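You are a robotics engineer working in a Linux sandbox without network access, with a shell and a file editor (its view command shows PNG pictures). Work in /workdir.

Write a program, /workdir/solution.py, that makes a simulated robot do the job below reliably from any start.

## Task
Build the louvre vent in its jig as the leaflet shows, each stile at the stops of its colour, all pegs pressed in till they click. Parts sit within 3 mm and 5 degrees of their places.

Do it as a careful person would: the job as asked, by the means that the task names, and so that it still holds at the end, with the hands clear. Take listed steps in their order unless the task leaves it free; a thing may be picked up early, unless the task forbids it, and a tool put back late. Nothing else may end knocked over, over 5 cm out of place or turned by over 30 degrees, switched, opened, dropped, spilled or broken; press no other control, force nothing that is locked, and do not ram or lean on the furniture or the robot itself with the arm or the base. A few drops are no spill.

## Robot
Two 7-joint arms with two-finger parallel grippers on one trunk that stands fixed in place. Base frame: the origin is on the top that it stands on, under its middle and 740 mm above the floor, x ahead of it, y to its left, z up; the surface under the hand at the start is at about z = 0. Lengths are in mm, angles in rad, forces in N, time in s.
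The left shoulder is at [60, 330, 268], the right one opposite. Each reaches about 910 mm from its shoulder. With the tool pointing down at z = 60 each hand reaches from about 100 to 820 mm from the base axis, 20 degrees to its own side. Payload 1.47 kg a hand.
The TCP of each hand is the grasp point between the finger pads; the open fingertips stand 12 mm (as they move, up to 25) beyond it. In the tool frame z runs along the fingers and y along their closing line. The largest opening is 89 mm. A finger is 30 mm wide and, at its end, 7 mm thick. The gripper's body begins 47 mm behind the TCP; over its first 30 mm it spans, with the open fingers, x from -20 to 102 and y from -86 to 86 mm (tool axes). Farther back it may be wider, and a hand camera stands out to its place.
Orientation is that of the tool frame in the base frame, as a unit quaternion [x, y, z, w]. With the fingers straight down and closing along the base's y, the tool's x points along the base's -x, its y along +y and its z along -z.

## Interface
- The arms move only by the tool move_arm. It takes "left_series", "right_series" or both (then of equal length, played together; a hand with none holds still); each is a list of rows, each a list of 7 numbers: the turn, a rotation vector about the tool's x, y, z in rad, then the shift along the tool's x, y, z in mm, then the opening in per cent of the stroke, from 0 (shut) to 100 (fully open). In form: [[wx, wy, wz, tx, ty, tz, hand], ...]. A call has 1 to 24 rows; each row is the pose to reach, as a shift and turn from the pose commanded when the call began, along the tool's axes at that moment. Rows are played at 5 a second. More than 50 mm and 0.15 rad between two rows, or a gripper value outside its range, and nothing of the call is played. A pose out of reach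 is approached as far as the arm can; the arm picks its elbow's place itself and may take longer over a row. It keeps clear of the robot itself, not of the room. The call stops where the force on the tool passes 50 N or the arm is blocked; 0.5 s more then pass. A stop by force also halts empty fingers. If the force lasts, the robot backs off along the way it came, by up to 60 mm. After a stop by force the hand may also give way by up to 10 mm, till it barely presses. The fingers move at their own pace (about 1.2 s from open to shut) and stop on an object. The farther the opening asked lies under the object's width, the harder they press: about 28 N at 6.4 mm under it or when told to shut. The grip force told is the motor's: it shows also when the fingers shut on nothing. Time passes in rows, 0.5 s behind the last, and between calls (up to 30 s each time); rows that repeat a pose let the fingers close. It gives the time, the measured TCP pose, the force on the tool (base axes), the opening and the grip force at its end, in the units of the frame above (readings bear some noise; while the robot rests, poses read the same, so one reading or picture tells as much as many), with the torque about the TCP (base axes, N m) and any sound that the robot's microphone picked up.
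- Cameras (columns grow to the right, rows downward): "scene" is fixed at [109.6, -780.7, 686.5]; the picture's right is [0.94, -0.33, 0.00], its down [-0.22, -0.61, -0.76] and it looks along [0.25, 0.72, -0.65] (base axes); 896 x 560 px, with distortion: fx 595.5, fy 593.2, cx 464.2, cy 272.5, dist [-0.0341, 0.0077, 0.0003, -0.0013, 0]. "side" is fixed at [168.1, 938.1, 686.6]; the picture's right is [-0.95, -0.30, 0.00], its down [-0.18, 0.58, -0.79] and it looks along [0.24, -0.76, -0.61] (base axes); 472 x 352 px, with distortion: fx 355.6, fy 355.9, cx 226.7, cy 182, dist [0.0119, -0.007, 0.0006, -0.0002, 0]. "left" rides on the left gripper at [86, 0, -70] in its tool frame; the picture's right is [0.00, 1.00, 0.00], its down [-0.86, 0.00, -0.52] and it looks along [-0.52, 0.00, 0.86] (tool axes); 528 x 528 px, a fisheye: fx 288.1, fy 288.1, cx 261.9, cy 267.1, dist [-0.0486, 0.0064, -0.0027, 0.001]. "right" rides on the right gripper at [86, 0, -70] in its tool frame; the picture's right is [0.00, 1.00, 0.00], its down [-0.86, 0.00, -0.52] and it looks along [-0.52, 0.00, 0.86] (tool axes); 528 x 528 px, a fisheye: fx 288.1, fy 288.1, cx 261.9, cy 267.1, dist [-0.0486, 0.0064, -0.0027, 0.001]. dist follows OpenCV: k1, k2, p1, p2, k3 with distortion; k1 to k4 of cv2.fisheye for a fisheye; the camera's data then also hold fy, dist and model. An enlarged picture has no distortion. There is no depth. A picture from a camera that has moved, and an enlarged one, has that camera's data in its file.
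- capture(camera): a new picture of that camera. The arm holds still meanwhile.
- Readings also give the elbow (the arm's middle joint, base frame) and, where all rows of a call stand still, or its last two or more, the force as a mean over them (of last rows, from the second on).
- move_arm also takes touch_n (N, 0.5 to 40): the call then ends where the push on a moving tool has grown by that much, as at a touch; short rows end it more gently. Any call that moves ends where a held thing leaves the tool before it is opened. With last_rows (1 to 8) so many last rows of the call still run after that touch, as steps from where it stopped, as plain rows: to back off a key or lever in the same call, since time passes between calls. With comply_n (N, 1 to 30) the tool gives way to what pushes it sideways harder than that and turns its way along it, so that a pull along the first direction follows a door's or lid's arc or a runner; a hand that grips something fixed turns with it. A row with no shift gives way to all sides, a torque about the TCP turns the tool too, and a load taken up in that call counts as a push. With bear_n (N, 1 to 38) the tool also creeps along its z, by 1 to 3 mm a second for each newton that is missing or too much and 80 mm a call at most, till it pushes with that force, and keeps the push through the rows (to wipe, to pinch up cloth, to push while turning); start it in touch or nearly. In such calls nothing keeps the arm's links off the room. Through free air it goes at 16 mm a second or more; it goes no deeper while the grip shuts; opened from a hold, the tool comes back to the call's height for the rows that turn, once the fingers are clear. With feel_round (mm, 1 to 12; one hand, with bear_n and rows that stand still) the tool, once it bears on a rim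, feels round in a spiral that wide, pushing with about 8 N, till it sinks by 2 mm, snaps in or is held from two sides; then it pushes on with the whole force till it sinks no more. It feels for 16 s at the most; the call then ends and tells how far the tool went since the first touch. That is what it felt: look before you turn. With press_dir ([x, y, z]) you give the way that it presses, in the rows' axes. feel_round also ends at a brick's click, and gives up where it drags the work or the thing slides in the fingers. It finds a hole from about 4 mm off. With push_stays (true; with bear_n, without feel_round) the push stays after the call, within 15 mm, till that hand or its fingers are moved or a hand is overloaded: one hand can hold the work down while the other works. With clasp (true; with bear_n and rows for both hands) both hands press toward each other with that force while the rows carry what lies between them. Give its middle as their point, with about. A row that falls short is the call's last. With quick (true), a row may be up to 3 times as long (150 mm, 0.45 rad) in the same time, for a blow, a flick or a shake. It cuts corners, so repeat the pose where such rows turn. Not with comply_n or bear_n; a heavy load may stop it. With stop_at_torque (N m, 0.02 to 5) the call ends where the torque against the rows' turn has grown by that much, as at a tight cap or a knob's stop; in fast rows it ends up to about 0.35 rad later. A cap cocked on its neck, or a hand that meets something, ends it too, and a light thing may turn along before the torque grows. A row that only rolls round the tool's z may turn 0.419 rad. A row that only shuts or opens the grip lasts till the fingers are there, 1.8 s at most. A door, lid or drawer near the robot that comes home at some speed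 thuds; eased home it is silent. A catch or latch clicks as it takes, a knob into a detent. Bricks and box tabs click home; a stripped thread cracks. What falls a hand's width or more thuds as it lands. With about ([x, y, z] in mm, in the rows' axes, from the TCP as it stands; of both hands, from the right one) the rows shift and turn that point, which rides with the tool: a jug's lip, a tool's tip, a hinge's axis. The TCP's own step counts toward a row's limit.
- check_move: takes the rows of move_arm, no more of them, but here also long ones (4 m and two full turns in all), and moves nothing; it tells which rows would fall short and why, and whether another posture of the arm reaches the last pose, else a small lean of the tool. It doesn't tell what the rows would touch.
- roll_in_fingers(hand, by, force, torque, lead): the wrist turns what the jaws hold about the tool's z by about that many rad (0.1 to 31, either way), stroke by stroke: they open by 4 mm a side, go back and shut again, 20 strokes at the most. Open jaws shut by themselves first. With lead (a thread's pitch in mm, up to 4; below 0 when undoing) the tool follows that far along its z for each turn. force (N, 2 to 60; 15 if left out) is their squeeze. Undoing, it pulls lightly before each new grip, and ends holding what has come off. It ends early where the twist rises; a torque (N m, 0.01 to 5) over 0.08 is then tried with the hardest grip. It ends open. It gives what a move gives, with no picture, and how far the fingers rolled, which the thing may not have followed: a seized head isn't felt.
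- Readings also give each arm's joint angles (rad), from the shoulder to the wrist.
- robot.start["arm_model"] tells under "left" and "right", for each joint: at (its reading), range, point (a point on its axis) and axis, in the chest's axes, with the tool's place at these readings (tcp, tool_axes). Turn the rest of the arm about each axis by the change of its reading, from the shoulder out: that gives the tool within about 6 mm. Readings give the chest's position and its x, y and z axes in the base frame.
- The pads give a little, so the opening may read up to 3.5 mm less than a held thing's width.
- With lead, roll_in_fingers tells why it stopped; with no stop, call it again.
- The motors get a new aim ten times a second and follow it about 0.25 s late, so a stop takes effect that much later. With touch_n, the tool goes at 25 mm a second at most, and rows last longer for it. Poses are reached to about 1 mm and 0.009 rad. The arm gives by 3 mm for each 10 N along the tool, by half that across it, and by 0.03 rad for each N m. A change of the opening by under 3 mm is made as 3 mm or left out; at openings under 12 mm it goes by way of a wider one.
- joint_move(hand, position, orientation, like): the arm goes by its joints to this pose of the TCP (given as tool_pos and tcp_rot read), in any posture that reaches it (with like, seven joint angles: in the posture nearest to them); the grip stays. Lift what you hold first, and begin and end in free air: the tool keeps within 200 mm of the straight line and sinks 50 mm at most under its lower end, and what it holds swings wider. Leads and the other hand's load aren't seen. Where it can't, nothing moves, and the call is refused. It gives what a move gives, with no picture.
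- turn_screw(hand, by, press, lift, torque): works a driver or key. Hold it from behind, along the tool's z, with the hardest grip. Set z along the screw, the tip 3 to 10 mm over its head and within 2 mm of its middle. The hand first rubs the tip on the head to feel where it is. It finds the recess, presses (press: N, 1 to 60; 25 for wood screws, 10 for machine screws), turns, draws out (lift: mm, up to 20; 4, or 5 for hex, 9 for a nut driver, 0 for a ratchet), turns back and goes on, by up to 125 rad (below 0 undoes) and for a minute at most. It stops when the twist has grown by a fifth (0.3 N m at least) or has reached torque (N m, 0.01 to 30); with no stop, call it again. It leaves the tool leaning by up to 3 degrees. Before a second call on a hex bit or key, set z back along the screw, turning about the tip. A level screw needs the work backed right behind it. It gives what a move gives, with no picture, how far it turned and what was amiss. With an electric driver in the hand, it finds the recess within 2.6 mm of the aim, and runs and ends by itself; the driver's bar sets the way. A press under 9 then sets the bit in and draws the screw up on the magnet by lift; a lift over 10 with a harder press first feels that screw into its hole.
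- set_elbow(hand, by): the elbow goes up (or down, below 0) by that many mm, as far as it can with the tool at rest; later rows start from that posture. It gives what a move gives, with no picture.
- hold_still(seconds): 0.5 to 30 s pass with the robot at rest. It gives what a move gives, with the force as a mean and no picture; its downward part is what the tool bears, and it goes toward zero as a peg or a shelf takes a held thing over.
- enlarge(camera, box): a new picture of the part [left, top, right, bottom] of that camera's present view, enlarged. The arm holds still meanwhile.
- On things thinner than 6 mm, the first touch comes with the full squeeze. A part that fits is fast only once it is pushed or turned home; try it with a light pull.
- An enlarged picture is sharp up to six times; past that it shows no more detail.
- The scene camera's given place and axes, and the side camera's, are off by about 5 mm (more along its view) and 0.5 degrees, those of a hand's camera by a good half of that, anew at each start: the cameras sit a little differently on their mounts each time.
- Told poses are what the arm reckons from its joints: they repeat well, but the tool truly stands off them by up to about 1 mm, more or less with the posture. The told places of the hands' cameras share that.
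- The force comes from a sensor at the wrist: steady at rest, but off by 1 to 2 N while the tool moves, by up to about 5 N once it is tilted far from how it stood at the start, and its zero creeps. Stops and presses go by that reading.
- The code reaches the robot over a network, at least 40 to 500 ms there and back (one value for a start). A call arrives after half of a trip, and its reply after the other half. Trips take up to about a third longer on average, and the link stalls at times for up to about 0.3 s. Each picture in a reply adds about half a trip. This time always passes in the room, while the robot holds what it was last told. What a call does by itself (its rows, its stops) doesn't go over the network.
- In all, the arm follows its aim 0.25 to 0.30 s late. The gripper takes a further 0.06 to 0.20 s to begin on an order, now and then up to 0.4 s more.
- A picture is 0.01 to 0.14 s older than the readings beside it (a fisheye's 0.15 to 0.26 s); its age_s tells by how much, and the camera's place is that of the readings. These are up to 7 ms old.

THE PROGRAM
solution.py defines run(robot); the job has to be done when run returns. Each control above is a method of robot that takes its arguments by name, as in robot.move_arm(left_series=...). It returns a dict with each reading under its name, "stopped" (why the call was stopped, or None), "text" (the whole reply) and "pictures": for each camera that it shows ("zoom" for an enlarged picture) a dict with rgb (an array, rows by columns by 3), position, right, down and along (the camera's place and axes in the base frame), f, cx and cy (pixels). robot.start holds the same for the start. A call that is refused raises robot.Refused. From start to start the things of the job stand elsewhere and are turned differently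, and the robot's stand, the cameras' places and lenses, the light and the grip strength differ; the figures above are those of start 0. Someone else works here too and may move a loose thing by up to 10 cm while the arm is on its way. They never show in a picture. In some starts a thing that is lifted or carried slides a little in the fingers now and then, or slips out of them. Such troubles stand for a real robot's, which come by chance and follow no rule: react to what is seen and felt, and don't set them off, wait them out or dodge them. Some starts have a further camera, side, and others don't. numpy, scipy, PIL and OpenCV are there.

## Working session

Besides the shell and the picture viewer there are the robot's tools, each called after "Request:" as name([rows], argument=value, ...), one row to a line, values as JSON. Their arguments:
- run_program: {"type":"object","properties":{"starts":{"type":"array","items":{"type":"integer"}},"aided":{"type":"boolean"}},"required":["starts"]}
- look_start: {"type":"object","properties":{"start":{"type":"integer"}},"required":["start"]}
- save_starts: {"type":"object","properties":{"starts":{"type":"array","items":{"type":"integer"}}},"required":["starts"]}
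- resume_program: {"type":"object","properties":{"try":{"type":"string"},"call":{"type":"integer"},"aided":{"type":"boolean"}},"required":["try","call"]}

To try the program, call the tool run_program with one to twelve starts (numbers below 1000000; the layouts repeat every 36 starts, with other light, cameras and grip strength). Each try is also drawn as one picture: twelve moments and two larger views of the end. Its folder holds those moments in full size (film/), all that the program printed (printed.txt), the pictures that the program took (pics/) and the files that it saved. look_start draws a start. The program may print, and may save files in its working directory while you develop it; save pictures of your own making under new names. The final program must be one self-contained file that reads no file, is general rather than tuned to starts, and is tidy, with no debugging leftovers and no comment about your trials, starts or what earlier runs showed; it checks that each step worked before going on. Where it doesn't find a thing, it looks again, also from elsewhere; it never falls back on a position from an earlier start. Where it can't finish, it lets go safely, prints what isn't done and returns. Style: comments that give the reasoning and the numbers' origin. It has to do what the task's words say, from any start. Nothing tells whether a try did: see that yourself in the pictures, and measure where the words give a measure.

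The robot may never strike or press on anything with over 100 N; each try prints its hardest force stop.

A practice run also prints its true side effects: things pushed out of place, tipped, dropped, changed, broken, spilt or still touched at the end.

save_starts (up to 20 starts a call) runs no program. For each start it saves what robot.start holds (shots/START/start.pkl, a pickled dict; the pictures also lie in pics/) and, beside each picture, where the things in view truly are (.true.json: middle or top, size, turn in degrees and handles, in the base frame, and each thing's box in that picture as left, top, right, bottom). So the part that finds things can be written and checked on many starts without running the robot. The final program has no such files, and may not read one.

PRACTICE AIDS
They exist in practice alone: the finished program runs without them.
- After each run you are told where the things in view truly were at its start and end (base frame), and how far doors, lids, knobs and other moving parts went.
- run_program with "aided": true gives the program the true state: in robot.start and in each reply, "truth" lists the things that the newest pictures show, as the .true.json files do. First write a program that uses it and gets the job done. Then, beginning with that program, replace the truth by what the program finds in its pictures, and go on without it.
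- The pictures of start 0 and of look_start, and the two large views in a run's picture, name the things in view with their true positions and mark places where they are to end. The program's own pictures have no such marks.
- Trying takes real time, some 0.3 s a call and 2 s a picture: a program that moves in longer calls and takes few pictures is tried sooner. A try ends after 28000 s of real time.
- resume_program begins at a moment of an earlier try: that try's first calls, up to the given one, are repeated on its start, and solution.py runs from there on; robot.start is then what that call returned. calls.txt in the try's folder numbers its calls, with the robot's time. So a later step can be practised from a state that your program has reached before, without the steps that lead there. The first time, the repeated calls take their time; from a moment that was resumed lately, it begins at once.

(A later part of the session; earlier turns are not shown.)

Request:
run_program(starts=[1,3,4,5,6,7,8,9,10,11], aided=true)

```text
start 1: the program ran to its end; ended at 1452 s after 1202 calls; force stops 0; side effects: none; picture: runs/027_start1/film.png
truly, at the start (base frame, mm): red-marked stile middle [319.0, -197.0, 20.0], turned -4.0 degrees; lapped rail middle [286.0, -345.0, 20.0], turned 94.0 degrees; cover bead middle [503.0, 403.0, 6.0], turned -2.0 degrees; blue-marked stile middle [347.0, -257.0, 20.0], turned -1.0 degrees; lapped rail middle [408.0, -412.0, 20.0], turned -93.0 degrees; cover bead middle [271.0, 523.0, 6.0], turned -49.0 degrees; louvre slat middle [320.0, 340.0, 30.0], turned 76.0 degrees; louvre slat middle [320.0, 310.0, 30.0], turned 76.0 degrees; louvre slat middle [320.0, 280.0, 30.0], turned 76.0 degrees; louvre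 slat middle [320.0, 250.0, 30.0], turned 76.0 degrees; louvre slat middle [320.0, 220.0, 30.0], turned 76.0 degrees; corner peg middle [472.0, 331.0, 35.0], turned -90.0 degrees; button peg middle [661.0, 226.0, 6.0], turned -37.0 degrees; corner peg middle [472.0, 297.0, 35.0], turned -90.0 degrees; button peg middle [562.0, 325.0, 6.0], turned -41.0 degrees; corner peg middle [472.0, 263.0, 35.0], turned -90.0 degrees
truly, at the end (base frame, mm): red-marked stile middle [274.0, 15.0, 32.0], turned -90.0 degrees; lapped rail middle [365.0, -102.0, 32.0], turned 90.0 degrees; cover bead middle [503.0, 403.0, 6.0], turned -2.0 degrees; blue-marked stile middle [456.0, 16.0, 32.0], turned -90.0 degrees; lapped rail middle [365.0, 132.0, 32.0], turned -90.0 degrees; cover bead middle [271.0, 523.0, 6.0], turned -49.0 degrees; louvre slat middle [366.0, -57.0, 33.0], turned 90.0 degrees; louvre slat middle [366.0, -21.0, 33.0], turned 90.0 degrees; louvre slat middle [366.0, 15.0, 33.0], turned 90.0 degrees; louvre slat middle [366.0, 51.0, 33.0], turned 90.0 degrees; louvre slat middle [366.0, 87.0, 33.0], turned 90.0 degrees; corner peg middle [455.0, 133.0, 48.0], turned -120.0 degrees; button peg middle [661.0, 226.0, 6.0], turned -37.0 degrees; corner peg middle [274.0, -102.0, 50.0], turned -151.0 degrees; button peg middle [562.0, 325.0, 6.0], turned -41.0 degrees; corner peg middle [364.0, -304.0, 5.0], turned 92.0 degrees
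[118] red stile: the red stile slipped out of the fingers
[143] red stile: the red stile had to be turned upright
[165] red stile: the red stile did not come between the fingers
[211] red stile: the left hand fell short of its aim
[373] slat 3: the slat slipped out of the fingers
[387] slat 3: the slat is not where it was seen
[489] slat 5: the slat slipped out of the fingers
[542] rail: the rail slipped out of the fingers
[584] rail: the rail slipped out of the fingers
[657] corner peg: the corner peg slipped out of the fingers
[684] corner peg: the corner peg did not come between the fingers
[832] corner peg: no hand can bring the corner peg to its place
[884] corner peg: no hand can bring the corner peg to its place
[938] corner peg: no hand can bring the corner peg to its place
[990] corner peg: no hand can bring the corner peg to its place
[1044] corner peg: no hand can bring the corner peg to its place
[1096] corner peg: no hand can bring the corner peg to its place
[1150] corner peg: no hand can bring the corner peg to its place
[1202] corner peg: no hand can bring the corner peg to its place
[1202] Traceback (most recent call last):
  File "solution.py", line 2151, in run
    (job.attempt(name, step) if hasattr(job, 'attempt') else step())
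     ~~~~~~~~~~~^^^^^^^^^^^^
  File "solution.py", line 2000, in attempt
    raise Stuck("it failed eight times")
<run_path>.Stuck: it failed eight times

[1202] end 16 corner peg 1975s cpu 282s

start 3: the program ran to its end; ended at 1840 s after 1148 calls; force stops 0; side effects: none; picture: runs/027_start3/film.png
truly, at the start (base frame, mm): red-marked stile middle [291.0, -184.0, 20.0], turned 5.0 degrees; lapped rail middle [350.0, -323.0, 20.0], turned -99.0 degrees; cover bead middle [338.0, 400.0, 6.0], turned -179.0 degrees; blue-marked stile middle [288.0, -258.0, 20.0], turned 0.0 degrees; lapped rail middle [396.0, -431.0, 20.0], turned 110.0 degrees; cover bead middle [266.0, 521.0, 6.0], turned -139.0 degrees; louvre slat middle [272.0, 333.0, 30.0], turned 69.0 degrees; louvre slat middle [268.0, 303.0, 30.0], turned 69.0 degrees; louvre slat middle [265.0, 273.0, 30.0], turned 69.0 degrees; louvre slat middle [261.0, 243.0, 30.0], turned 69.0 degrees; louvre slat middle [257.0, 213.0, 30.0], turned 69.0 degrees; corner peg middle [422.0, 331.0, 35.0], turned -90.0 degrees; button peg middle [596.0, 294.0, 6.0], turned 56.0 degrees; corner peg middle [422.0, 297.0, 35.0], turned -90.0 degrees; button peg middle [543.0, 301.0, 6.0], turned -48.0 degrees; corner peg middle [422.0, 263.0, 35.0], turned -90.0 degrees
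truly, at the end (base frame, mm): red-marked stile middle [153.0, -185.0, 16.0], turned -179.0 degrees; lapped rail middle [314.0, -262.0, 26.0], turned 45.0 degrees; cover bead middle [338.0, 400.0, 6.0], turned -179.0 degrees; blue-marked stile middle [406.0, 16.0, 32.0], turned -90.0 degrees; lapped rail middle [396.0, -431.0, 20.0], turned 110.0 degrees; cover bead middle [266.0, 521.0, 6.0], turned -139.0 degrees; louvre slat middle [315.0, -18.0, 31.0], turned 86.0 degrees; louvre slat middle [315.0, 18.0, 31.0], turned 86.0 degrees; louvre slat middle [314.0, 93.0, 31.0], turned 84.0 degrees; louvre slat middle [314.0, 53.0, 31.0], turned 87.0 degrees; louvre slat middle [313.0, -73.0, 29.0], turned -75.0 degrees; corner peg middle [422.0, 331.0, 35.0], turned -90.0 degrees; button peg middle [596.0, 294.0, 6.0], turned 56.0 degrees; corner peg middle [422.0, 297.0, 35.0], turned -90.0 degrees; button peg middle [543.0, 301.0, 6.0], turned -48.0 degrees; corner peg middle [422.0, 263.0, 35.0], turned -90.0 degrees
[122] red stile: the red stile slipped out of the fingers
[143] red stile: the red stile did not come between the fingers
[174] red stile: the red stile did not come between the fingers
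[214] red stile: the right hand fell short of its aim
[238] red stile: the right hand fell short of its aim
[277] red stile: the red stile is not fully in its seat
[292] red stile: the red stile did not come between the fingers
[333] blue stile: the blue stile is not where it was seen
[353] blue stile: the blue stile did not come between the fingers
[378] blue stile: the blue stile is not where it was seen
[399] blue stile: the blue stile slipped out of the fingers
[515] slat 1: the slat slipped out of the fingers
[584] slat 3: the slat is not where it was seen
[587] slat 3: the right hand was stopped on its way: stopped in row 9 (left hand): the arm was blocked (arm near the other arm); the commanded pose is now the measured one
[758] slat 5: the slat did not come between the fingers
[829] rail: the rail slipped out of the fingers
[867] rail: the rail does not go into its seat
[903] rail: the rail does not go into its seat
[931] rail: the rail did not come between the fingers
[976] rail: the rail does not go into its seat
[1020] rail: the rail does not go into its seat
[1069] rail: the rail does not go into its seat
[1129] rail: the rail does not go into its seat
[1129] Traceback (most recent call last):
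  File "solution.py", line 2151, in run
    (job.attempt(name, step) if hasattr(job, 'attempt') else step())
     ~~~~~~~~~~~^^^^^^^^^^^^
  File "solution.py", line 2000, in attempt
    raise Stuck("it failed eight times")
<run_path>.Stuck: it failed eight times

[1148] end 11 rail 2436s cpu 547s

start 4: the program ran to its end; ended at 1605 s after 1332 calls; force stops 0; side effects: none; picture: runs/027_start4/film.png
truly, at the start (base frame, mm): red-marked stile middle [336.0, -202.0, 20.0], turned 0.0 degrees; lapped rail middle [313.0, -346.0, 20.0], turned -84.0 degrees; cover bead middle [348.0, 389.0, 6.0], turned -5.0 degrees; blue-marked stile middle [422.0, -267.0, 20.0], turned -7.0 degrees; lapped rail middle [413.0, -445.0, 20.0], turned 93.0 degrees; cover bead middle [368.0, 480.0, 6.0], turned 18.0 degrees; louvre slat middle [329.0, 323.0, 30.0], turned 75.0 degrees; louvre slat middle [328.0, 293.0, 30.0], turned 75.0 degrees; louvre slat middle [328.0, 263.0, 30.0], turned 75.0 degrees; louvre slat middle [328.0, 233.0, 30.0], turned 75.0 degrees; louvre slat middle [327.0, 203.0, 30.0], turned 75.0 degrees; corner peg middle [472.0, 331.0, 35.0], turned -90.0 degrees; button peg middle [565.0, 368.0, 6.0], turned 15.0 degrees; corner peg middle [472.0, 297.0, 35.0], turned -90.0 degrees; button peg middle [537.0, 296.0, 8.0], turned 170.0 degrees; corner peg middle [472.0, 263.0, 35.0], turned -90.0 degrees
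truly, at the end (base frame, mm): red-marked stile middle [274.0, 15.0, 32.0], turned -90.0 degrees; lapped rail middle [365.0, -102.0, 32.0], turned -90.0 degrees; cover bead middle [457.0, 14.0, 58.0], turned -90.0 degrees; blue-marked stile middle [456.0, 15.0, 32.0], turned -90.0 degrees; lapped rail middle [365.0, 132.0, 32.0], turned 90.0 degrees; cover bead middle [275.0, 14.0, 58.0], turned -90.0 degrees; louvre slat middle [366.0, 14.0, 33.0], turned 90.0 degrees; louvre slat middle [366.0, -22.0, 33.0], turned 90.0 degrees; louvre slat middle [366.0, -58.0, 33.0], turned 90.0 degrees; louvre slat middle [364.0, 50.0, 33.0], turned 90.0 degrees; louvre slat middle [365.0, 86.0, 33.0], turned 90.0 degrees; corner peg middle [456.0, 132.0, 43.0], turned -120.0 degrees; button peg middle [274.0, -40.0, 64.0], turned -109.0 degrees; corner peg middle [274.0, 132.0, 43.0], turned -118.0 degrees; button peg middle [537.0, 296.0, 8.0], turned 170.0 degrees; corner peg middle [456.0, -103.0, 43.0], turned -150.0 degrees
[246] slat 3: the slat slipped out of the fingers
[347] slat 5: the slat is not where it was seen
[369] slat 5: the slat slipped out of the fingers
[607] cover bead: the cover bead slipped out of the fingers
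[649] cover bead: the cover bead is not where it was seen
[711] button peg: the button peg slipped out of the fingers
[802] button peg: the left hand fell short of its aim
[962] button peg: no hand can bring the button peg to its place
[1014] button peg: no hand can bring the button peg to its place
[1068] button peg: no hand can bring the button peg to its place
[1120] button peg: no hand can bring the button peg to its place
[1174] button peg: no hand can bring the button peg to its place
[1226] button peg: no hand can bring the button peg to its place
[1280] button peg: no hand can bring the button peg to its place
[1332] button peg: no hand can bring the button peg to its place
[1332] Traceback (most recent call last):
  File "solution.py", line 2151, in run
    (job.attempt(name, step) if hasattr(job, 'attempt') else step())
     ~~~~~~~~~~~^^^^^^^^^^^^
  File "solution.py", line 2000, in attempt
    raise Stuck("it failed eight times")
<run_path>.Stuck: it failed eight times

[1332] end 25 button peg 2178s cpu 294s

start 5: the program ran to its end; ended at 1176 s after 968 calls; force stops 0; side effects: none; picture: runs/027_start5/film.png
truly, at the start (base frame, mm): red-marked stile middle [413.0, -178.0, 20.0], turned 4.0 degrees; lapped rail middle [343.0, -316.0, 20.0], turned -91.0 degrees; cover bead middle [401.0, 426.0, 6.0], turned 2.0 degrees; blue-marked stile middle [408.0, -262.0, 20.0], turned -1.0 degrees; lapped rail middle [275.0, -418.0, 20.0], turned 74.0 degrees; cover bead middle [437.0, 506.0, 6.0], turned -169.0 degrees; louvre slat middle [253.0, 329.0, 30.0], turned 75.0 degrees; louvre slat middle [253.0, 299.0, 30.0], turned 75.0 degrees; louvre slat middle [253.0, 269.0, 30.0], turned 75.0 degrees; louvre slat middle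 [253.0, 239.0, 30.0], turned 75.0 degrees; louvre slat middle [253.0, 209.0, 30.0], turned 75.0 degrees; corner peg middle [417.0, 304.0, 35.0], turned -88.0 degrees; button peg middle [585.0, 323.0, 6.0], turned 61.0 degrees; corner peg middle [418.0, 270.0, 35.0], turned -88.0 degrees; button peg middle [639.0, 297.0, 6.0], turned -19.0 degrees; corner peg middle [420.0, 236.0, 35.0], turned -88.0 degrees
truly, at the end (base frame, mm): red-marked stile middle [274.0, 15.0, 32.0], turned -90.0 degrees; lapped rail middle [365.0, -102.0, 32.0], turned -90.0 degrees; cover bead middle [401.0, 426.0, 6.0], turned 2.0 degrees; blue-marked stile middle [456.0, 16.0, 32.0], turned -90.0 degrees; lapped rail middle [366.0, 132.0, 32.0], turned 90.0 degrees; cover bead middle [437.0, 506.0, 6.0], turned -169.0 degrees; louvre slat middle [365.0, -21.0, 33.0], turned 90.0 degrees; louvre slat middle [366.0, 15.0, 33.0], turned 90.0 degrees; louvre slat middle [366.0, 51.0, 33.0], turned 90.0 degrees; louvre slat middle [365.0, 87.0, 33.0], turned 90.0 degrees; louvre slat middle [366.0, -57.0, 33.0], turned 90.0 degrees; corner peg middle [457.0, 132.0, 51.0], turned -121.0 degrees; button peg middle [585.0, 323.0, 6.0], turned 61.0 degrees; corner peg middle [275.0, -103.0, 50.0], turned -150.0 degrees; button peg middle [639.0, 297.0, 6.0], turned -19.0 degrees; corner peg middle [457.0, -101.0, 50.0], turned -119.0 degrees
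[174] slat 1: the slat slipped out of the fingers
[214] slat 2: the slat is not where it was seen
[233] slat 2: the right hand was stopped on its way: stopped in row 7 (left hand): the arm was blocked (arm near the other arm); the commanded pose is now the measured one
[364] slat 5: the slat did not come between the fingers
[447] rail: the rail slipped out of the fingers
[502] corner peg: the corner peg slipped out of the fingers
[533] corner peg: the corner peg is not where it was seen
[600] corner peg: the corner peg is not where it was seen
[649] corner peg: the corner peg is not where it was seen
[672] corner peg: the corner peg is not where it was seen
[739] corner peg: the right hand fell short of its aim
[833] corner peg: the corner peg did not come between the fingers
[847] corner peg: the corner peg did not come between the fingers
[872] corner peg: the corner peg did not come between the fingers
[886] corner peg: the corner peg did not come between the fingers
[911] corner peg: the corner peg did not come between the fingers
[925] corner peg: the corner peg did not come between the fingers
[950] corner peg: the corner peg did not come between the fingers
[964] corner peg: the corner peg did not come between the fingers
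[964] Traceback (most recent call last):
  File "solution.py", line 2151, in run
    (job.attempt(name, step) if hasattr(job, 'attempt') else step())
     ~~~~~~~~~~~^^^^^^^^^^^^
  File "solution.py", line 2000, in attempt
    raise Stuck("it failed eight times")
<run_path>.Stuck: it failed eight times

[968] end 16 corner peg 1657s cpu 296s

start 6: the program ran to its end; ended at 486 s after 364 calls; force stops 0; side effects: none; picture: runs/027_start6/film.png
truly, at the start (base frame, mm): red-marked stile middle [345.0, -180.0, 20.0], turned -6.0 degrees; lapped rail middle [355.0, -321.0, 20.0], turned -90.0 degrees; cover bead middle [298.0, 410.0, 6.0], turned 0.0 degrees; blue-marked stile middle [310.0, -267.0, 20.0], turned 3.0 degrees; lapped rail middle [344.0, -392.0, 20.0], turned -79.0 degrees; cover bead middle [545.0, 433.0, 6.0], turned 170.0 degrees; louvre slat middle [236.0, 333.0, 30.0], turned 100.0 degrees; louvre slat middle [248.0, 306.0, 30.0], turned 100.0 degrees; louvre slat middle [261.0, 279.0, 30.0], turned 100.0 degrees; louvre slat middle [273.0, 251.0, 30.0], turned 100.0 degrees; louvre slat middle [285.0, 224.0, 30.0], turned 100.0 degrees; corner peg middle [472.0, 331.0, 35.0], turned -90.0 degrees; button peg middle [386.0, 269.0, 6.0], turned -139.0 degrees; corner peg middle [472.0, 297.0, 35.0], turned -90.0 degrees; button peg middle [614.0, 236.0, 6.0], turned -26.0 degrees; corner peg middle [472.0, 263.0, 35.0], turned -90.0 degrees
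truly, at the end (base frame, mm): red-marked stile middle [274.0, 16.0, 32.0], turned -90.0 degrees; lapped rail middle [355.0, -321.0, 20.0], turned -90.0 degrees; cover bead middle [298.0, 410.0, 6.0], turned 0.0 degrees; blue-marked stile middle [456.0, 16.0, 32.0], turned -90.0 degrees; lapped rail middle [344.0, -392.0, 20.0], turned -79.0 degrees; cover bead middle [545.0, 433.0, 6.0], turned 170.0 degrees; louvre slat middle [354.0, -31.0, 38.0], turned 112.0 degrees; louvre slat middle [365.0, 15.0, 33.0], turned 90.0 degrees; louvre slat middle [365.0, 51.0, 33.0], turned 90.0 degrees; louvre slat middle [365.0, 87.0, 33.0], turned 90.0 degrees; louvre slat middle [307.0, 197.0, 20.0], turned 99.0 degrees; corner peg middle [472.0, 331.0, 35.0], turned -90.0 degrees; button peg middle [386.0, 269.0, 6.0], turned -139.0 degrees; corner peg middle [472.0, 297.0, 35.0], turned -90.0 degrees; button peg middle [614.0, 236.0, 6.0], turned -26.0 degrees; corner peg middle [472.0, 263.0, 35.0], turned -90.0 degrees
[145] blue stile: the blue stile slipped out of the fingers
[189] slat 1: the slat slipped out of the fingers
[259] slat 3: the slat is not where it was seen
[268] slat 3: the right hand was stopped on its way: stopped in row 9 (left hand): the arm was blocked (arm near the other arm); the commanded pose is now the measured one
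[340] slat 5: the slat is not where it was seen
[352] slat 5: no hand can bring the slat to its place
[352] slat 5: no hand can bring the slat to its place
[360] slat 5: no hand can bring the slat to its place
[360] slat 5: no hand can bring the slat to its place
[362] slat 5: no hand can bring the slat to its place
[362] slat 5: no hand can bring the slat to its place
[364] slat 5: no hand can bring the slat to its place
[364] Traceback (most recent call last):
  File "solution.py", line 2151, in run
    (job.attempt(name, step) if hasattr(job, 'attempt') else step())
     ~~~~~~~~~~~^^^^^^^^^^^^
  File "solution.py", line 2000, in attempt
    raise Stuck("it failed eight times")
<run_path>.Stuck: it failed eight times

[364] end 10 slat 5 756s cpu 147s

start 7: the program ran to its end; ended at 830 s after 495 calls; force stops 2, the hardest at 50 N; side effects: none; picture: runs/027_start7/film.png
truly, at the start (base frame, mm): red-marked stile middle [321.0, -176.0, 20.0], turned -4.0 degrees; lapped rail middle [363.0, -305.0, 20.0], turned -85.0 degrees; cover bead middle [443.0, 410.0, 6.0], turned 0.0 degrees; blue-marked stile middle [393.0, -236.0, 20.0], turned -1.0 degrees; lapped rail middle [284.0, -416.0, 20.0], turned 69.0 degrees; cover bead middle [206.0, 409.0, 6.0], turned 174.0 degrees; louvre slat middle [251.0, 330.0, 30.0], turned 79.0 degrees; louvre slat middle [253.0, 300.0, 30.0], turned 79.0 degrees; louvre slat middle [254.0, 270.0, 30.0], turned 79.0 degrees; louvre slat middle [256.0, 240.0, 30.0], turned 79.0 degrees; louvre slat middle [257.0, 210.0, 30.0], turned 79.0 degrees; corner peg middle [435.0, 338.0, 35.0], turned -85.0 degrees; button peg middle [577.0, 350.0, 6.0], turned 130.0 degrees; corner peg middle [438.0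, 304.0, 35.0], turned -85.0 degrees; button peg middle [572.0, 295.0, 6.0], turned 152.0 degrees; corner peg middle [441.0, 270.0, 35.0], turned -85.0 degrees
truly, at the end (base frame, mm): red-marked stile middle [274.0, 16.0, 32.0], turned -90.0 degrees; lapped rail middle [363.0, -305.0, 20.0], turned -85.0 degrees; cover bead middle [443.0, 410.0, 6.0], turned 0.0 degrees; blue-marked stile middle [456.0, 16.0, 32.0], turned -90.0 degrees; lapped rail middle [284.0, -416.0, 20.0], turned 69.0 degrees; cover bead middle [206.0, 409.0, 6.0], turned 174.0 degrees; louvre slat middle [311.0, 173.0, 17.0], turned 90.0 degrees; louvre slat middle [366.0, -21.0, 33.0], turned 90.0 degrees; louvre slat middle [365.0, 15.0, 33.0], turned 90.0 degrees; louvre slat middle [366.0, 51.0, 33.0], turned 90.0 degrees; louvre slat middle [366.0, 87.0, 33.0], turned 90.0 degrees; corner peg middle [435.0, 338.0, 35.0], turned -85.0 degrees; button peg middle [577.0, 350.0, 6.0], turned 130.0 degrees; corner peg middle [438.0, 304.0, 35.0], turned -85.0 degrees; button peg middle [572.0, 295.0, 6.0], turned 152.0 degrees; corner peg middle [441.0, 270.0, 35.0], turned -85.0 degrees
[120] red stile: the red stile slipped out of the fingers
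[241] slat 3: the slat slipped out of the fingers
[268] slat 3: the slat did not come between the fingers
[352] slat 5: the slat slipped out of the fingers
[370] slat 5: the slat is not where it was seen
[386] slat 5: the slat did not come between the fingers
[399] slat 5: the slat is not where it was seen
[415] slat 5: the slat did not come between the fingers
[445] slat 5: the slat is not where it was seen
[461] slat 5: the slat did not come between the fingers
[488] slat 5: the slat is not where it was seen
[488] Traceback (most recent call last):
  File "solution.py", line 2151, in run
    (job.attempt(name, step) if hasattr(job, 'attempt') else step())
     ~~~~~~~~~~~^^^^^^^^^^^^
  File "solution.py", line 2000, in attempt
    raise Stuck("it failed eight times")
<run_path>.Stuck: it failed eight times

[495] end 10 slat 5 1224s cpu 270s

start 8: the program ran to its end; ended at 1409 s after 946 calls; force stops 0; side effects: none; picture: runs/027_start8/film.png
truly, at the start (base frame, mm): red-marked stile middle [419.0, -178.0, 20.0], turned -1.0 degrees; lapped rail middle [329.0, -324.0, 20.0], turned -93.0 degrees; cover bead middle [345.0, 405.0, 6.0], turned 0.0 degrees; blue-marked stile middle [436.0, -265.0, 20.0], turned 2.0 degrees; lapped rail middle [265.0, -408.0, 20.0], turned -85.0 degrees; cover bead middle [271.0, 481.0, 6.0], turned 166.0 degrees; louvre slat middle [252.0, 340.0, 30.0], turned 84.0 degrees; louvre slat middle [256.0, 310.0, 30.0], turned 84.0 degrees; louvre slat middle [261.0, 281.0, 30.0], turned 84.0 degrees; louvre slat middle [265.0, 251.0, 30.0], turned 84.0 degrees; louvre slat middle [269.0, 221.0, 30.0], turned 84.0 degrees; corner peg middle [457.0, 348.0, 35.0], turned -91.0 degrees; button peg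 middle [554.0, 333.0, 6.0], turned -1.0 degrees; corner peg middle [456.0, 314.0, 35.0], turned -91.0 degrees; button peg middle [637.0, 267.0, 6.0], turned 106.0 degrees; corner peg middle [456.0, 280.0, 35.0], turned -91.0 degrees
truly, at the end (base frame, mm): red-marked stile middle [274.0, 15.0, 32.0], turned -90.0 degrees; lapped rail middle [365.0, -102.0, 32.0], turned -90.0 degrees; cover bead middle [275.0, 15.0, 58.0], turned -90.0 degrees; blue-marked stile middle [456.0, 15.0, 32.0], turned -90.0 degrees; lapped rail middle [365.0, 133.0, 32.0], turned -90.0 degrees; cover bead middle [456.0, 14.0, 58.0], turned 90.0 degrees; louvre slat middle [365.0, -57.0, 33.0], turned 90.0 degrees; louvre slat middle [365.0, -21.0, 33.0], turned 90.0 degrees; louvre slat middle [366.0, 15.0, 33.0], turned 90.0 degrees; louvre slat middle [365.0, 51.0, 33.0], turned 90.0 degrees; louvre slat middle [366.0, 87.0, 33.0], turned 90.0 degrees; corner peg middle [456.0, -102.0, 43.0], turned -149.0 degrees; button peg middle [554.0, 333.0, 6.0], turned -1.0 degrees; corner peg middle [274.0, -101.0, 43.0], turned -147.0 degrees; button peg middle [637.0, 267.0, 6.0], turned 106.0 degrees; corner peg middle [456.0, 132.0, 43.0], turned 125.0 degrees
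[116] red stile: the red stile slipped out of the fingers
[140] red stile: the red stile had to be turned upright
[347] rail: the rail slipped out of the fingers
[592] button peg: the button peg was not gripped
[609] button peg: the button peg was not gripped
[637] button peg: the button peg was not gripped
[663] button peg: the button peg was not gripped
[738] button peg: the button peg is not where it was seen
[763] button peg: the button peg was not gripped
[778] button peg: the button peg was not gripped
[818] button peg: the button peg was not gripped
[844] button peg: the button peg was not gripped
[878] button peg: the button peg did not come between the fingers
[902] button peg: the button peg was not gripped
[938] button peg: the button peg was not gripped
[938] Traceback (most recent call last):
  File "solution.py", line 2151, in run
    (job.attempt(name, step) if hasattr(job, 'attempt') else step())
     ~~~~~~~~~~~^^^^^^^^^^^^
  File "solution.py", line 2000, in attempt
    raise Stuck("it failed eight times")
<run_path>.Stuck: it failed eight times

[946] end 24 button peg 1794s cpu 264s

start 9: the program ran to its end; ended at 1367 s after 1193 calls; force stops 0; side effects: none; picture: runs/027_start9/film.png
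truly, at the start (base frame, mm): red-marked stile middle [361.0, -179.0, 20.0], turned 0.0 degrees; lapped rail middle [318.0, -307.0, 20.0], turned -97.0 degrees; cover bead middle [361.0, 396.0, 6.0], turned 2.0 degrees; blue-marked stile middle [341.0, -238.0, 20.0], turned -4.0 degrees; lapped rail middle [428.0, -425.0, 20.0], turned -127.0 degrees; cover bead middle [245.0, 468.0, 6.0], turned -10.0 degrees; louvre slat middle [353.0, 327.0, 30.0], turned 73.0 degrees; louvre slat middle [351.0, 297.0, 30.0], turned 73.0 degrees; louvre slat middle [350.0, 267.0, 30.0], turned 73.0 degrees; louvre slat middle [348.0, 237.0, 30.0], turned 73.0 degrees; louvre slat middle [347.0, 207.0, 30.0], turned 73.0 degrees; corner peg middle [472.0, 336.0, 35.0], turned -89.0 degrees; button peg middle [542.0, 389.0, 6.0], turned 31.0 degrees; corner peg middle [472.0, 302.0, 35.0], turned -89.0 degrees; button peg middle [697.0, 229.0, 6.0], turned 59.0 degrees; corner peg middle [473.0, 268.0, 35.0], turned -89.0 degrees
truly, at the end (base frame, mm): red-marked stile middle [274.0, 15.0, 32.0], turned -90.0 degrees; lapped rail middle [365.0, -102.0, 32.0], turned -90.0 degrees; cover bead middle [274.0, 15.0, 58.0], turned -90.0 degrees; blue-marked stile middle [456.0, 15.0, 32.0], turned -90.0 degrees; lapped rail middle [365.0, 132.0, 32.0], turned -90.0 degrees; cover bead middle [457.0, 15.0, 58.0], turned -90.0 degrees; louvre slat middle [366.0, -57.0, 33.0], turned 90.0 degrees; louvre slat middle [366.0, -21.0, 33.0], turned 90.0 degrees; louvre slat middle [364.0, 15.0, 33.0], turned 90.0 degrees; louvre slat middle [365.0, 51.0, 33.0], turned 90.0 degrees; louvre slat middle [364.0, 87.0, 33.0], turned 90.0 degrees; corner peg middle [456.0, 132.0, 43.0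], turned -121.0 degrees; button peg middle [457.0, 69.0, 66.0], turned -108.0 degrees; corner peg middle [274.0, 132.0, 43.0], turned -119.0 degrees; button peg middle [706.0, 229.0, 7.0], turned 58.0 degrees; corner peg middle [274.0, -102.0, 43.0], turned -148.0 degrees
[119] red stile: the red stile slipped out of the fingers
[403] rail: the rail slipped out of the fingers
[427] rail: the rail had to be turned upright
[729] button peg: the button peg was not gripped
[823] button peg: no hand can bring the button peg to its place
[875] button peg: no hand can bring the button peg to its place
[929] button peg: no hand can bring the button peg to its place
[981] button peg: no hand can bring the button peg to its place
[1035] button peg: no hand can bring the button peg to its place
[1087] button peg: no hand can bring the button peg to its place
[1141] button peg: no hand can bring the button peg to its place
[1193] button peg: no hand can bring the button peg to its place
[1193] Traceback (most recent call last):
  File "solution.py", line 2151, in run
    (job.attempt(name, step) if hasattr(job, 'attempt') else step())
     ~~~~~~~~~~~^^^^^^^^^^^^
  File "solution.py", line 2000, in attempt
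    raise Stuck("it failed eight times")
<run_path>.Stuck: it failed eight times

[1193] end 25 button peg 1921s cpu 240s

start 10: the program ran to its end; ended at 1332 s after 1120 calls; force stops 0; side effects: none; picture: runs/027_start10/film.png
truly, at the start (base frame, mm): red-marked stile middle [390.0, -201.0, 20.0], turned 0.0 degrees; lapped rail middle [447.0, -453.0, 20.0], turned -100.0 degrees; cover bead middle [359.0, 413.0, 6.0], turned -5.0 degrees; blue-marked stile middle [377.0, -270.0, 20.0], turned 9.0 degrees; lapped rail middle [391.0, -356.0, 20.0], turned -91.0 degrees; cover bead middle [435.0, 549.0, 6.0], turned 155.0 degrees; louvre slat middle [296.0, 329.0, 30.0], turned 78.0 degrees; louvre slat middle [298.0, 299.0, 30.0], turned 78.0 degrees; louvre slat middle [299.0, 269.0, 30.0], turned 78.0 degrees; louvre slat middle [300.0, 239.0, 30.0], turned 78.0 degrees; louvre slat middle [301.0, 209.0, 30.0], turned 78.0 degrees; corner peg middle [461.0, 336.0, 35.0], turned -104.0 degrees; button peg middle [639.0, 330.0, 6.0], turned -77.0 degrees; corner peg middle [453.0, 303.0, 35.0], turned -104.0 degrees; button peg middle [632.0, 255.0, 6.0], turned -34.0 degrees; corner peg middle [444.0, 270.0, 35.0], turned -104.0 degrees
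truly, at the end (base frame, mm): red-marked stile middle [274.0, 15.0, 32.0], turned -90.0 degrees; lapped rail middle [366.0, 132.0, 32.0], turned -90.0 degrees; cover bead middle [359.0, 413.0, 6.0], turned -5.0 degrees; blue-marked stile middle [456.0, 16.0, 32.0], turned -90.0 degrees; lapped rail middle [365.0, -102.0, 32.0], turned -90.0 degrees; cover bead middle [435.0, 549.0, 6.0], turned 155.0 degrees; louvre slat middle [364.0, -21.0, 33.0], turned 90.0 degrees; louvre slat middle [366.0, 15.0, 33.0], turned 90.0 degrees; louvre slat middle [365.0, -57.0, 33.0], turned 90.0 degrees; louvre slat middle [365.0, 51.0, 33.0], turned 90.0 degrees; louvre slat middle [365.0, 87.0, 33.0], turned 90.0 degrees; corner peg middle [456.0, -102.0, 51.0], turned -151.0 degrees; button peg middle [639.0, 330.0, 6.0], turned -77.0 degrees; corner peg middle [326.0, -266.0, 5.0], turned -62.0 degrees; button peg middle [632.0, 255.0, 6.0], turned -34.0 degrees; corner peg middle [275.0, 132.0, 50.0], turned -121.0 degrees
[115] red stile: the red stile did not come between the fingers
[169] blue stile: the blue stile slipped out of the fingers
[194] blue stile: the blue stile had to be turned upright
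[312] slat 3: the slat slipped out of the fingers
[366] slat 4: the slat is not where it was seen
[406] slat 5: the slat is not where it was seen
[437] slat 5: the slat slipped out of the fingers
[463] slat 5: the slat is not where it was seen
[613] corner peg: the corner peg slipped out of the fingers
[750] corner peg: no hand can bring the corner peg to its place
[802] corner peg: no hand can bring the corner peg to its place
[856] corner peg: no hand can bring the corner peg to its place
[908] corner peg: no hand can bring the corner peg to its place
[962] corner peg: no hand can bring the corner peg to its place
[1014] corner peg: no hand can bring the corner peg to its place
[1068] corner peg: no hand can bring the corner peg to its place
[1120] corner peg: no hand can bring the corner peg to its place
[1120] Traceback (most recent call last):
  File "solution.py", line 2151, in run
    (job.attempt(name, step) if hasattr(job, 'attempt') else step())
     ~~~~~~~~~~~^^^^^^^^^^^^
  File "solution.py", line 2000, in attempt
    raise Stuck("it failed eight times")
<run_path>.Stuck: it failed eight times

[1120] end 16 corner peg 1867s cpu 312s

start 11: the program ran to its end; ended at 842 s after 487 calls; force stops 0; side effects: none; picture: runs/027_start11/film.png
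truly, at the start (base frame, mm): red-marked stile middle [275.0, -539.0, 20.0], turned -4.0 degrees; lapped rail middle [255.0, -675.0, 20.0], turned -84.0 degrees; cover bead middle [330.0, 84.0, 6.0], turned -10.0 degrees; blue-marked stile middle [312.0, -603.0, 20.0], turned 1.0 degrees; lapped rail middle [396.0, -754.0, 20.0], turned 102.0 degrees; cover bead middle [285.0, 210.0, 6.0], turned -2.0 degrees; louvre slat middle [169.0, -11.0, 30.0], turned 92.0 degrees; louvre slat middle [178.0, -39.0, 30.0], turned 92.0 degrees; louvre slat middle [186.0, -68.0, 30.0], turned 92.0 degrees; louvre slat middle [195.0, -97.0, 30.0], turned 92.0 degrees; louvre slat middle [203.0, -126.0, 30.0], turned 92.0 degrees; corner peg middle [539.0, -55.0, 35.0], turned -88.0 degrees; button peg middle [442.0, -72.0, 6.0], turned 103.0 degrees; corner peg middle [540.0, -89.0, 35.0], turned -88.0 degrees; button peg middle [450.0, 12.0, 6.0], turned 54.0 degrees; corner peg middle [542.0, -123.0, 35.0], turned -88.0 degrees
truly, at the end (base frame, mm): red-marked stile middle [406.0, -335.0, 32.0], turned 90.0 degrees; lapped rail middle [255.0, -678.0, 20.0], turned -86.0 degrees; cover bead middle [330.0, 84.0, 6.0], turned -10.0 degrees; blue-marked stile middle [313.0, -522.0, 29.0], turned -90.0 degrees; lapped rail middle [396.0, -754.0, 20.0], turned 102.0 degrees; cover bead middle [285.0, 210.0, 6.0], turned -2.0 degrees; louvre slat middle [302.0, -328.0, 29.0], turned 79.0 degrees; louvre slat middle [300.0, -343.0, 16.0], turned 83.0 degrees; louvre slat middle [303.0, -279.0, 20.0], turned 73.0 degrees; louvre slat middle [314.0, -260.0, 28.0], turned 51.0 degrees; louvre slat middle [239.0, -164.0, 15.0], turned 99.0 degrees; corner peg middle [539.0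, -55.0, 35.0], turned -88.0 degrees; button peg middle [442.0, -72.0, 6.0], turned 103.0 degrees; corner peg middle [540.0, -89.0, 35.0], turned -88.0 degrees; button peg middle [450.0, 12.0, 6.0], turned 54.0 degrees; corner peg middle [542.0, -123.0, 35.0], turned -88.0 degrees
[139] blue stile: the blue stile slipped out of the fingers
[193] slat 1: the slat slipped out of the fingers
[233] slat 1: the slat is not fully in its grooves
[282] slat 2: the slat is not where it was seen
[318] slat 2: the slat is not fully in its grooves
[336] slat 2: the slat is not where it was seen
[350] slat 2: the slat is not where it was seen
[366] slat 2: the slat is not where it was seen
[381] slat 2: the slat is not where it was seen
[425] slat 2: the slat is not fully in its grooves
[480] slat 2: the slat is not where it was seen
[480] Traceback (most recent call last):
  File "solution.py", line 2151, in run
    (job.attempt(name, step) if hasattr(job, 'attempt') else step())
     ~~~~~~~~~~~^^^^^^^^^^^^
  File "solution.py", line 2000, in attempt
    raise Stuck("it failed eight times")
<run_path>.Stuck: it failed eight times

[487] end 7 slat 2 1439s cpu 415s
```

```bash
cd /workdir; ls; wc -l src/*; cat build.py; cat dev/wrap.py
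```

```text
build.py
dev
mont.py
pics
runs
shots
solution.py
src
src_016
src_018
start0
stats.py
    93 src/a_head.py
   327 src/b0_shape.py
   159 src/c_vision.py
   140 src/d_find.py
   190 src/e_arm.py
   510 src/f_bench.py
   632 src/g_steps.py
  2051 total
import sys,glob,base64,zlib,re
# build.py [last=N] [state=path] | final
a=dict(x.split('=') if '=' in x else (x,1) for x in sys.argv[1:])
src=''.join(open(f).read() for f in sorted(glob.glob('/workdir/src/*.py')))
if 'final' in a:
    src=re.sub(r'^ *(note|show)\(.*\n','',src,flags=re.M)
else:
    st=base64.b64encode(zlib.compress(open(glob.glob(a['state'])[0],'rb').read())).decode() if 'state' in a else ''
    if st: print(glob.glob(a['state']))
    src+=f"\nDROP={a.get('drop',0)}\nSEED={a.get('seed',0)}\nDROPS={a.get('drops','').split(',')}\nSTATE={st!r}\nLAST={a.get('last',99)}\nSKIP={[s for s in a.get('skip','').split(',') if s]}\n"+open('/workdir/dev/wrap.py').read()
compile(src,'solution.py','exec')
open('/workdir/solution.py','w').write(src)

# ======== development wrapper ========
import pickle, base64, time, traceback, zlib
np.set_printoptions(precision=2, suppress=True, linewidth=220)
DEV = dict(n=0, shown=0)
def fmt(a):
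    if isinstance(a, (float, np.floating)): return f"{a:.2f}"
    if isinstance(a, np.ndarray) and a.shape == (6,): return f"<{np.degrees(a[:3]).round(1)} {a[3:].round(1)}>"
    return str(a).replace("\n", " / ")
NOTES = open("notes.txt", "w"); TRUTH = open("truth.txt", "w")
import builtins
def note(*args): builtins.print(f"[{DEV['n']}]", *map(fmt, args), file=NOTES, flush=True)
def print(*args, file=None, **kw):
    if file: return builtins.print(*args, file=file, **kw)
    note("!!", *args); builtins.print(f"[{DEV['n']}]", *args)
def show(view, things, tag):
    s = 2 if view.rgb.shape[0] < 600 else 1
    im = cv2.resize(view.rgb.astype(np.uint8), None, fx=s, fy=s, interpolation=cv2.INTER_CUBIC)
    for k, t in enumerate(things):
        _, px, *_ = drawn_edges(view, t.shape, t.place, things[0].solids(0.5) if k else ())
        for u in px: cv2.circle(im, tuple(np.round(((u + 0.5) * s - 0.5) * 16).astype(int)), 14, (0, 255, 0) if k == 0 else (0, 200, 255), -1, cv2.LINE_AA, 4)
    DEV['shown'] += 1
    if DEV.get('truth') and tag != 'found':
        o = DEV['job'].active.origin; m = apply(o, things[0].middle)
        c = [t for t in DEV['truth'] if things[0].shape.name.split()[-1] in t['name'] and 'centre' in t]
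        if c:
            t = min(c, key=lambda t: np.linalg.norm(t['centre'] - m)); np.linalg.norm(t['centre'] - m) < 25 and note("      true-est", tag, ((t['centre'] - m) @ o[:3, :3]).round(1))
    cv2.imwrite(f"o{DEV['n']:04d}_{tag}{DEV['shown'] if tag == 'found' else ''}.jpg", im[..., ::-1])
class Logged:
    def __init__(self, robot):
        self.r, self.start, self.Refused = robot, robot.start, robot.Refused
        self.log = open("log.txt", "w")
    def __getattr__(self, name):
        def call(**kw):
            DEV['n'] += 1
            t = time.time()
            try: r = getattr(self.r, name)(**kw)
            except self.Refused as e:
                print(DEV['n'], name, "REFUSED", e, file=self.log, flush=True); note("REFUSED", name, e); raise
            side = next((k[:-7] for k in kw if k.endswith("_series")), kw.get("hand"))
            out = [DEV['n'], name, side, {k: (len(v) if k.endswith("_series") else v) for k, v in kw.items()}, f"{time.time() - t:.1f}s"]
            if side and side + "_tool_pos" in r:
                out += [r['clock']] + [np.array(r[f"{side}_{k}"]) for k in ("tool_pos", "force", "finger_gap", "joint angles")] + [r['stopped']]
                extra = {k: v for k, v in r.items() if k not in self.start and k != 'truth' and 'joints allow' not in k}
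                if extra: out.append(extra)
            elif name == "check_move": out.append(r['text'][:200])
            if r.get('truth'): DEV['truth'] = r['truth']; print(DEV['n'], [(t['name'], list(t['centre'])) for t in r['truth'] if 'centre' in t], file=TRUTH, flush=True)
            print(*out, file=self.log, flush=True)
            return r
        return call
SHAPES = {s.name: s for s in globals().copy().values() if isinstance(s, Shape)}
def dump(job, k):
    st = dict(k=k, n=DEV['n'], active=job.active and job.active.side, things=[(t.shape.name, {a: b for a, b in vars(t).items() if a not in ('shape', 'views')}) for t in job.things],
              arms=[{a: b for a, b in vars(arm).items() if a not in ('robot', 'first_view', 'load')} for arm in job.both], back=job.back, working=[a.side for a in job.arms],
              first=[{a: b for a, b in job.both[0].robot.start['pictures'][s].items() if a != 'rgb'} for s in ('right', 'left')],
              start={a: b for a, b in job.both[0].robot.start.items() if a not in ('pictures', 'text', 'truth')})
    pickle.dump(st, open(f"state{k:02d}_{DEV['n']}.pkl", "wb"))
_sweep = Arm.sweep
def sweep(self, *poses, opening=None):
    if self.load and DEV.get('drop') is not None:
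        path = self.between([self.aimed, *poses], 40, 0.12); k = max(1, int(DEV.pop('drop') * (len(path) - 2)))
        if k > 8: _sweep(self, *path[:k - 8])
        part = path[max(0, k - 8):k + 2]; rows = self.rows(part)
        for row in rows[self.side + '_series'][-3:]: row[6] = (self.width + 12) / FULL_GAP * 100
        self.read(self.robot.move_arm(**rows)); self.aim, self.trust = self.told, 0
        note("DROPPED", self.load.shape.name, to_six(self.tool @ inv(self.grip)))
        self.move(self.aimed, opening=0)
    return _sweep(self, *poses, opening=opening)
Arm.sweep = sweep
def run(robot):
    robot = Logged(robot); first = 0
    if STATE:
        st = pickle.loads(zlib.decompress(base64.b64decode(STATE)))
        robot.start = dict(st['start'], text='', pictures={s: dict(p, rgb=np.zeros((528, 528, 3), np.uint8) + 60) for s, p in zip(('right', 'left'), st['first'])})
    job = DEV['job'] = Job(robot)
    if STATE:
        first, DEV['n'] = st['k'], st['n']
        job.back, job.arms = st['back'], [a for a in job.both if a.side in st['working']]
        for arm, d in zip(job.both, st['arms']):
            vars(arm).update(d)
            if arm.side == st['active']: job.active = arm
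        for name, d in st['things']:
            t = Thing(SHAPES[name], None); vars(t).update(d); job.things.append(t)
    t0 = time.time()
    try:
        for k, (name, step) in enumerate(job.steps()):
            if k < first or any(s in name for s in SKIP): continue
            dump(job, k)
            if k >= LAST: break
            note("=====", k, name, f"{time.time() - t0:.0f}s")
            rng = np.random.default_rng([k, SEED, int(abs(robot.start['left_tool_pos'][0]) * 10)])
            DEV['drop'] = rng.uniform(0.05, 0.95) if rng.random() < DROP and any(s in name for s in DROPS) else None
            (job.attempt(name, step) if hasattr(job, 'attempt') else step())
        else:
            dump(job, k + 1); note("===== ALL DONE")
    except Exception:
        print(traceback.format_exc()[-500:])
    if hasattr(job, 'finish') and LAST > 50: job.finish()
    print("end", k, name, f"{time.time() - t0:.0f}s", f"cpu {time.process_time():.0f}s")
```

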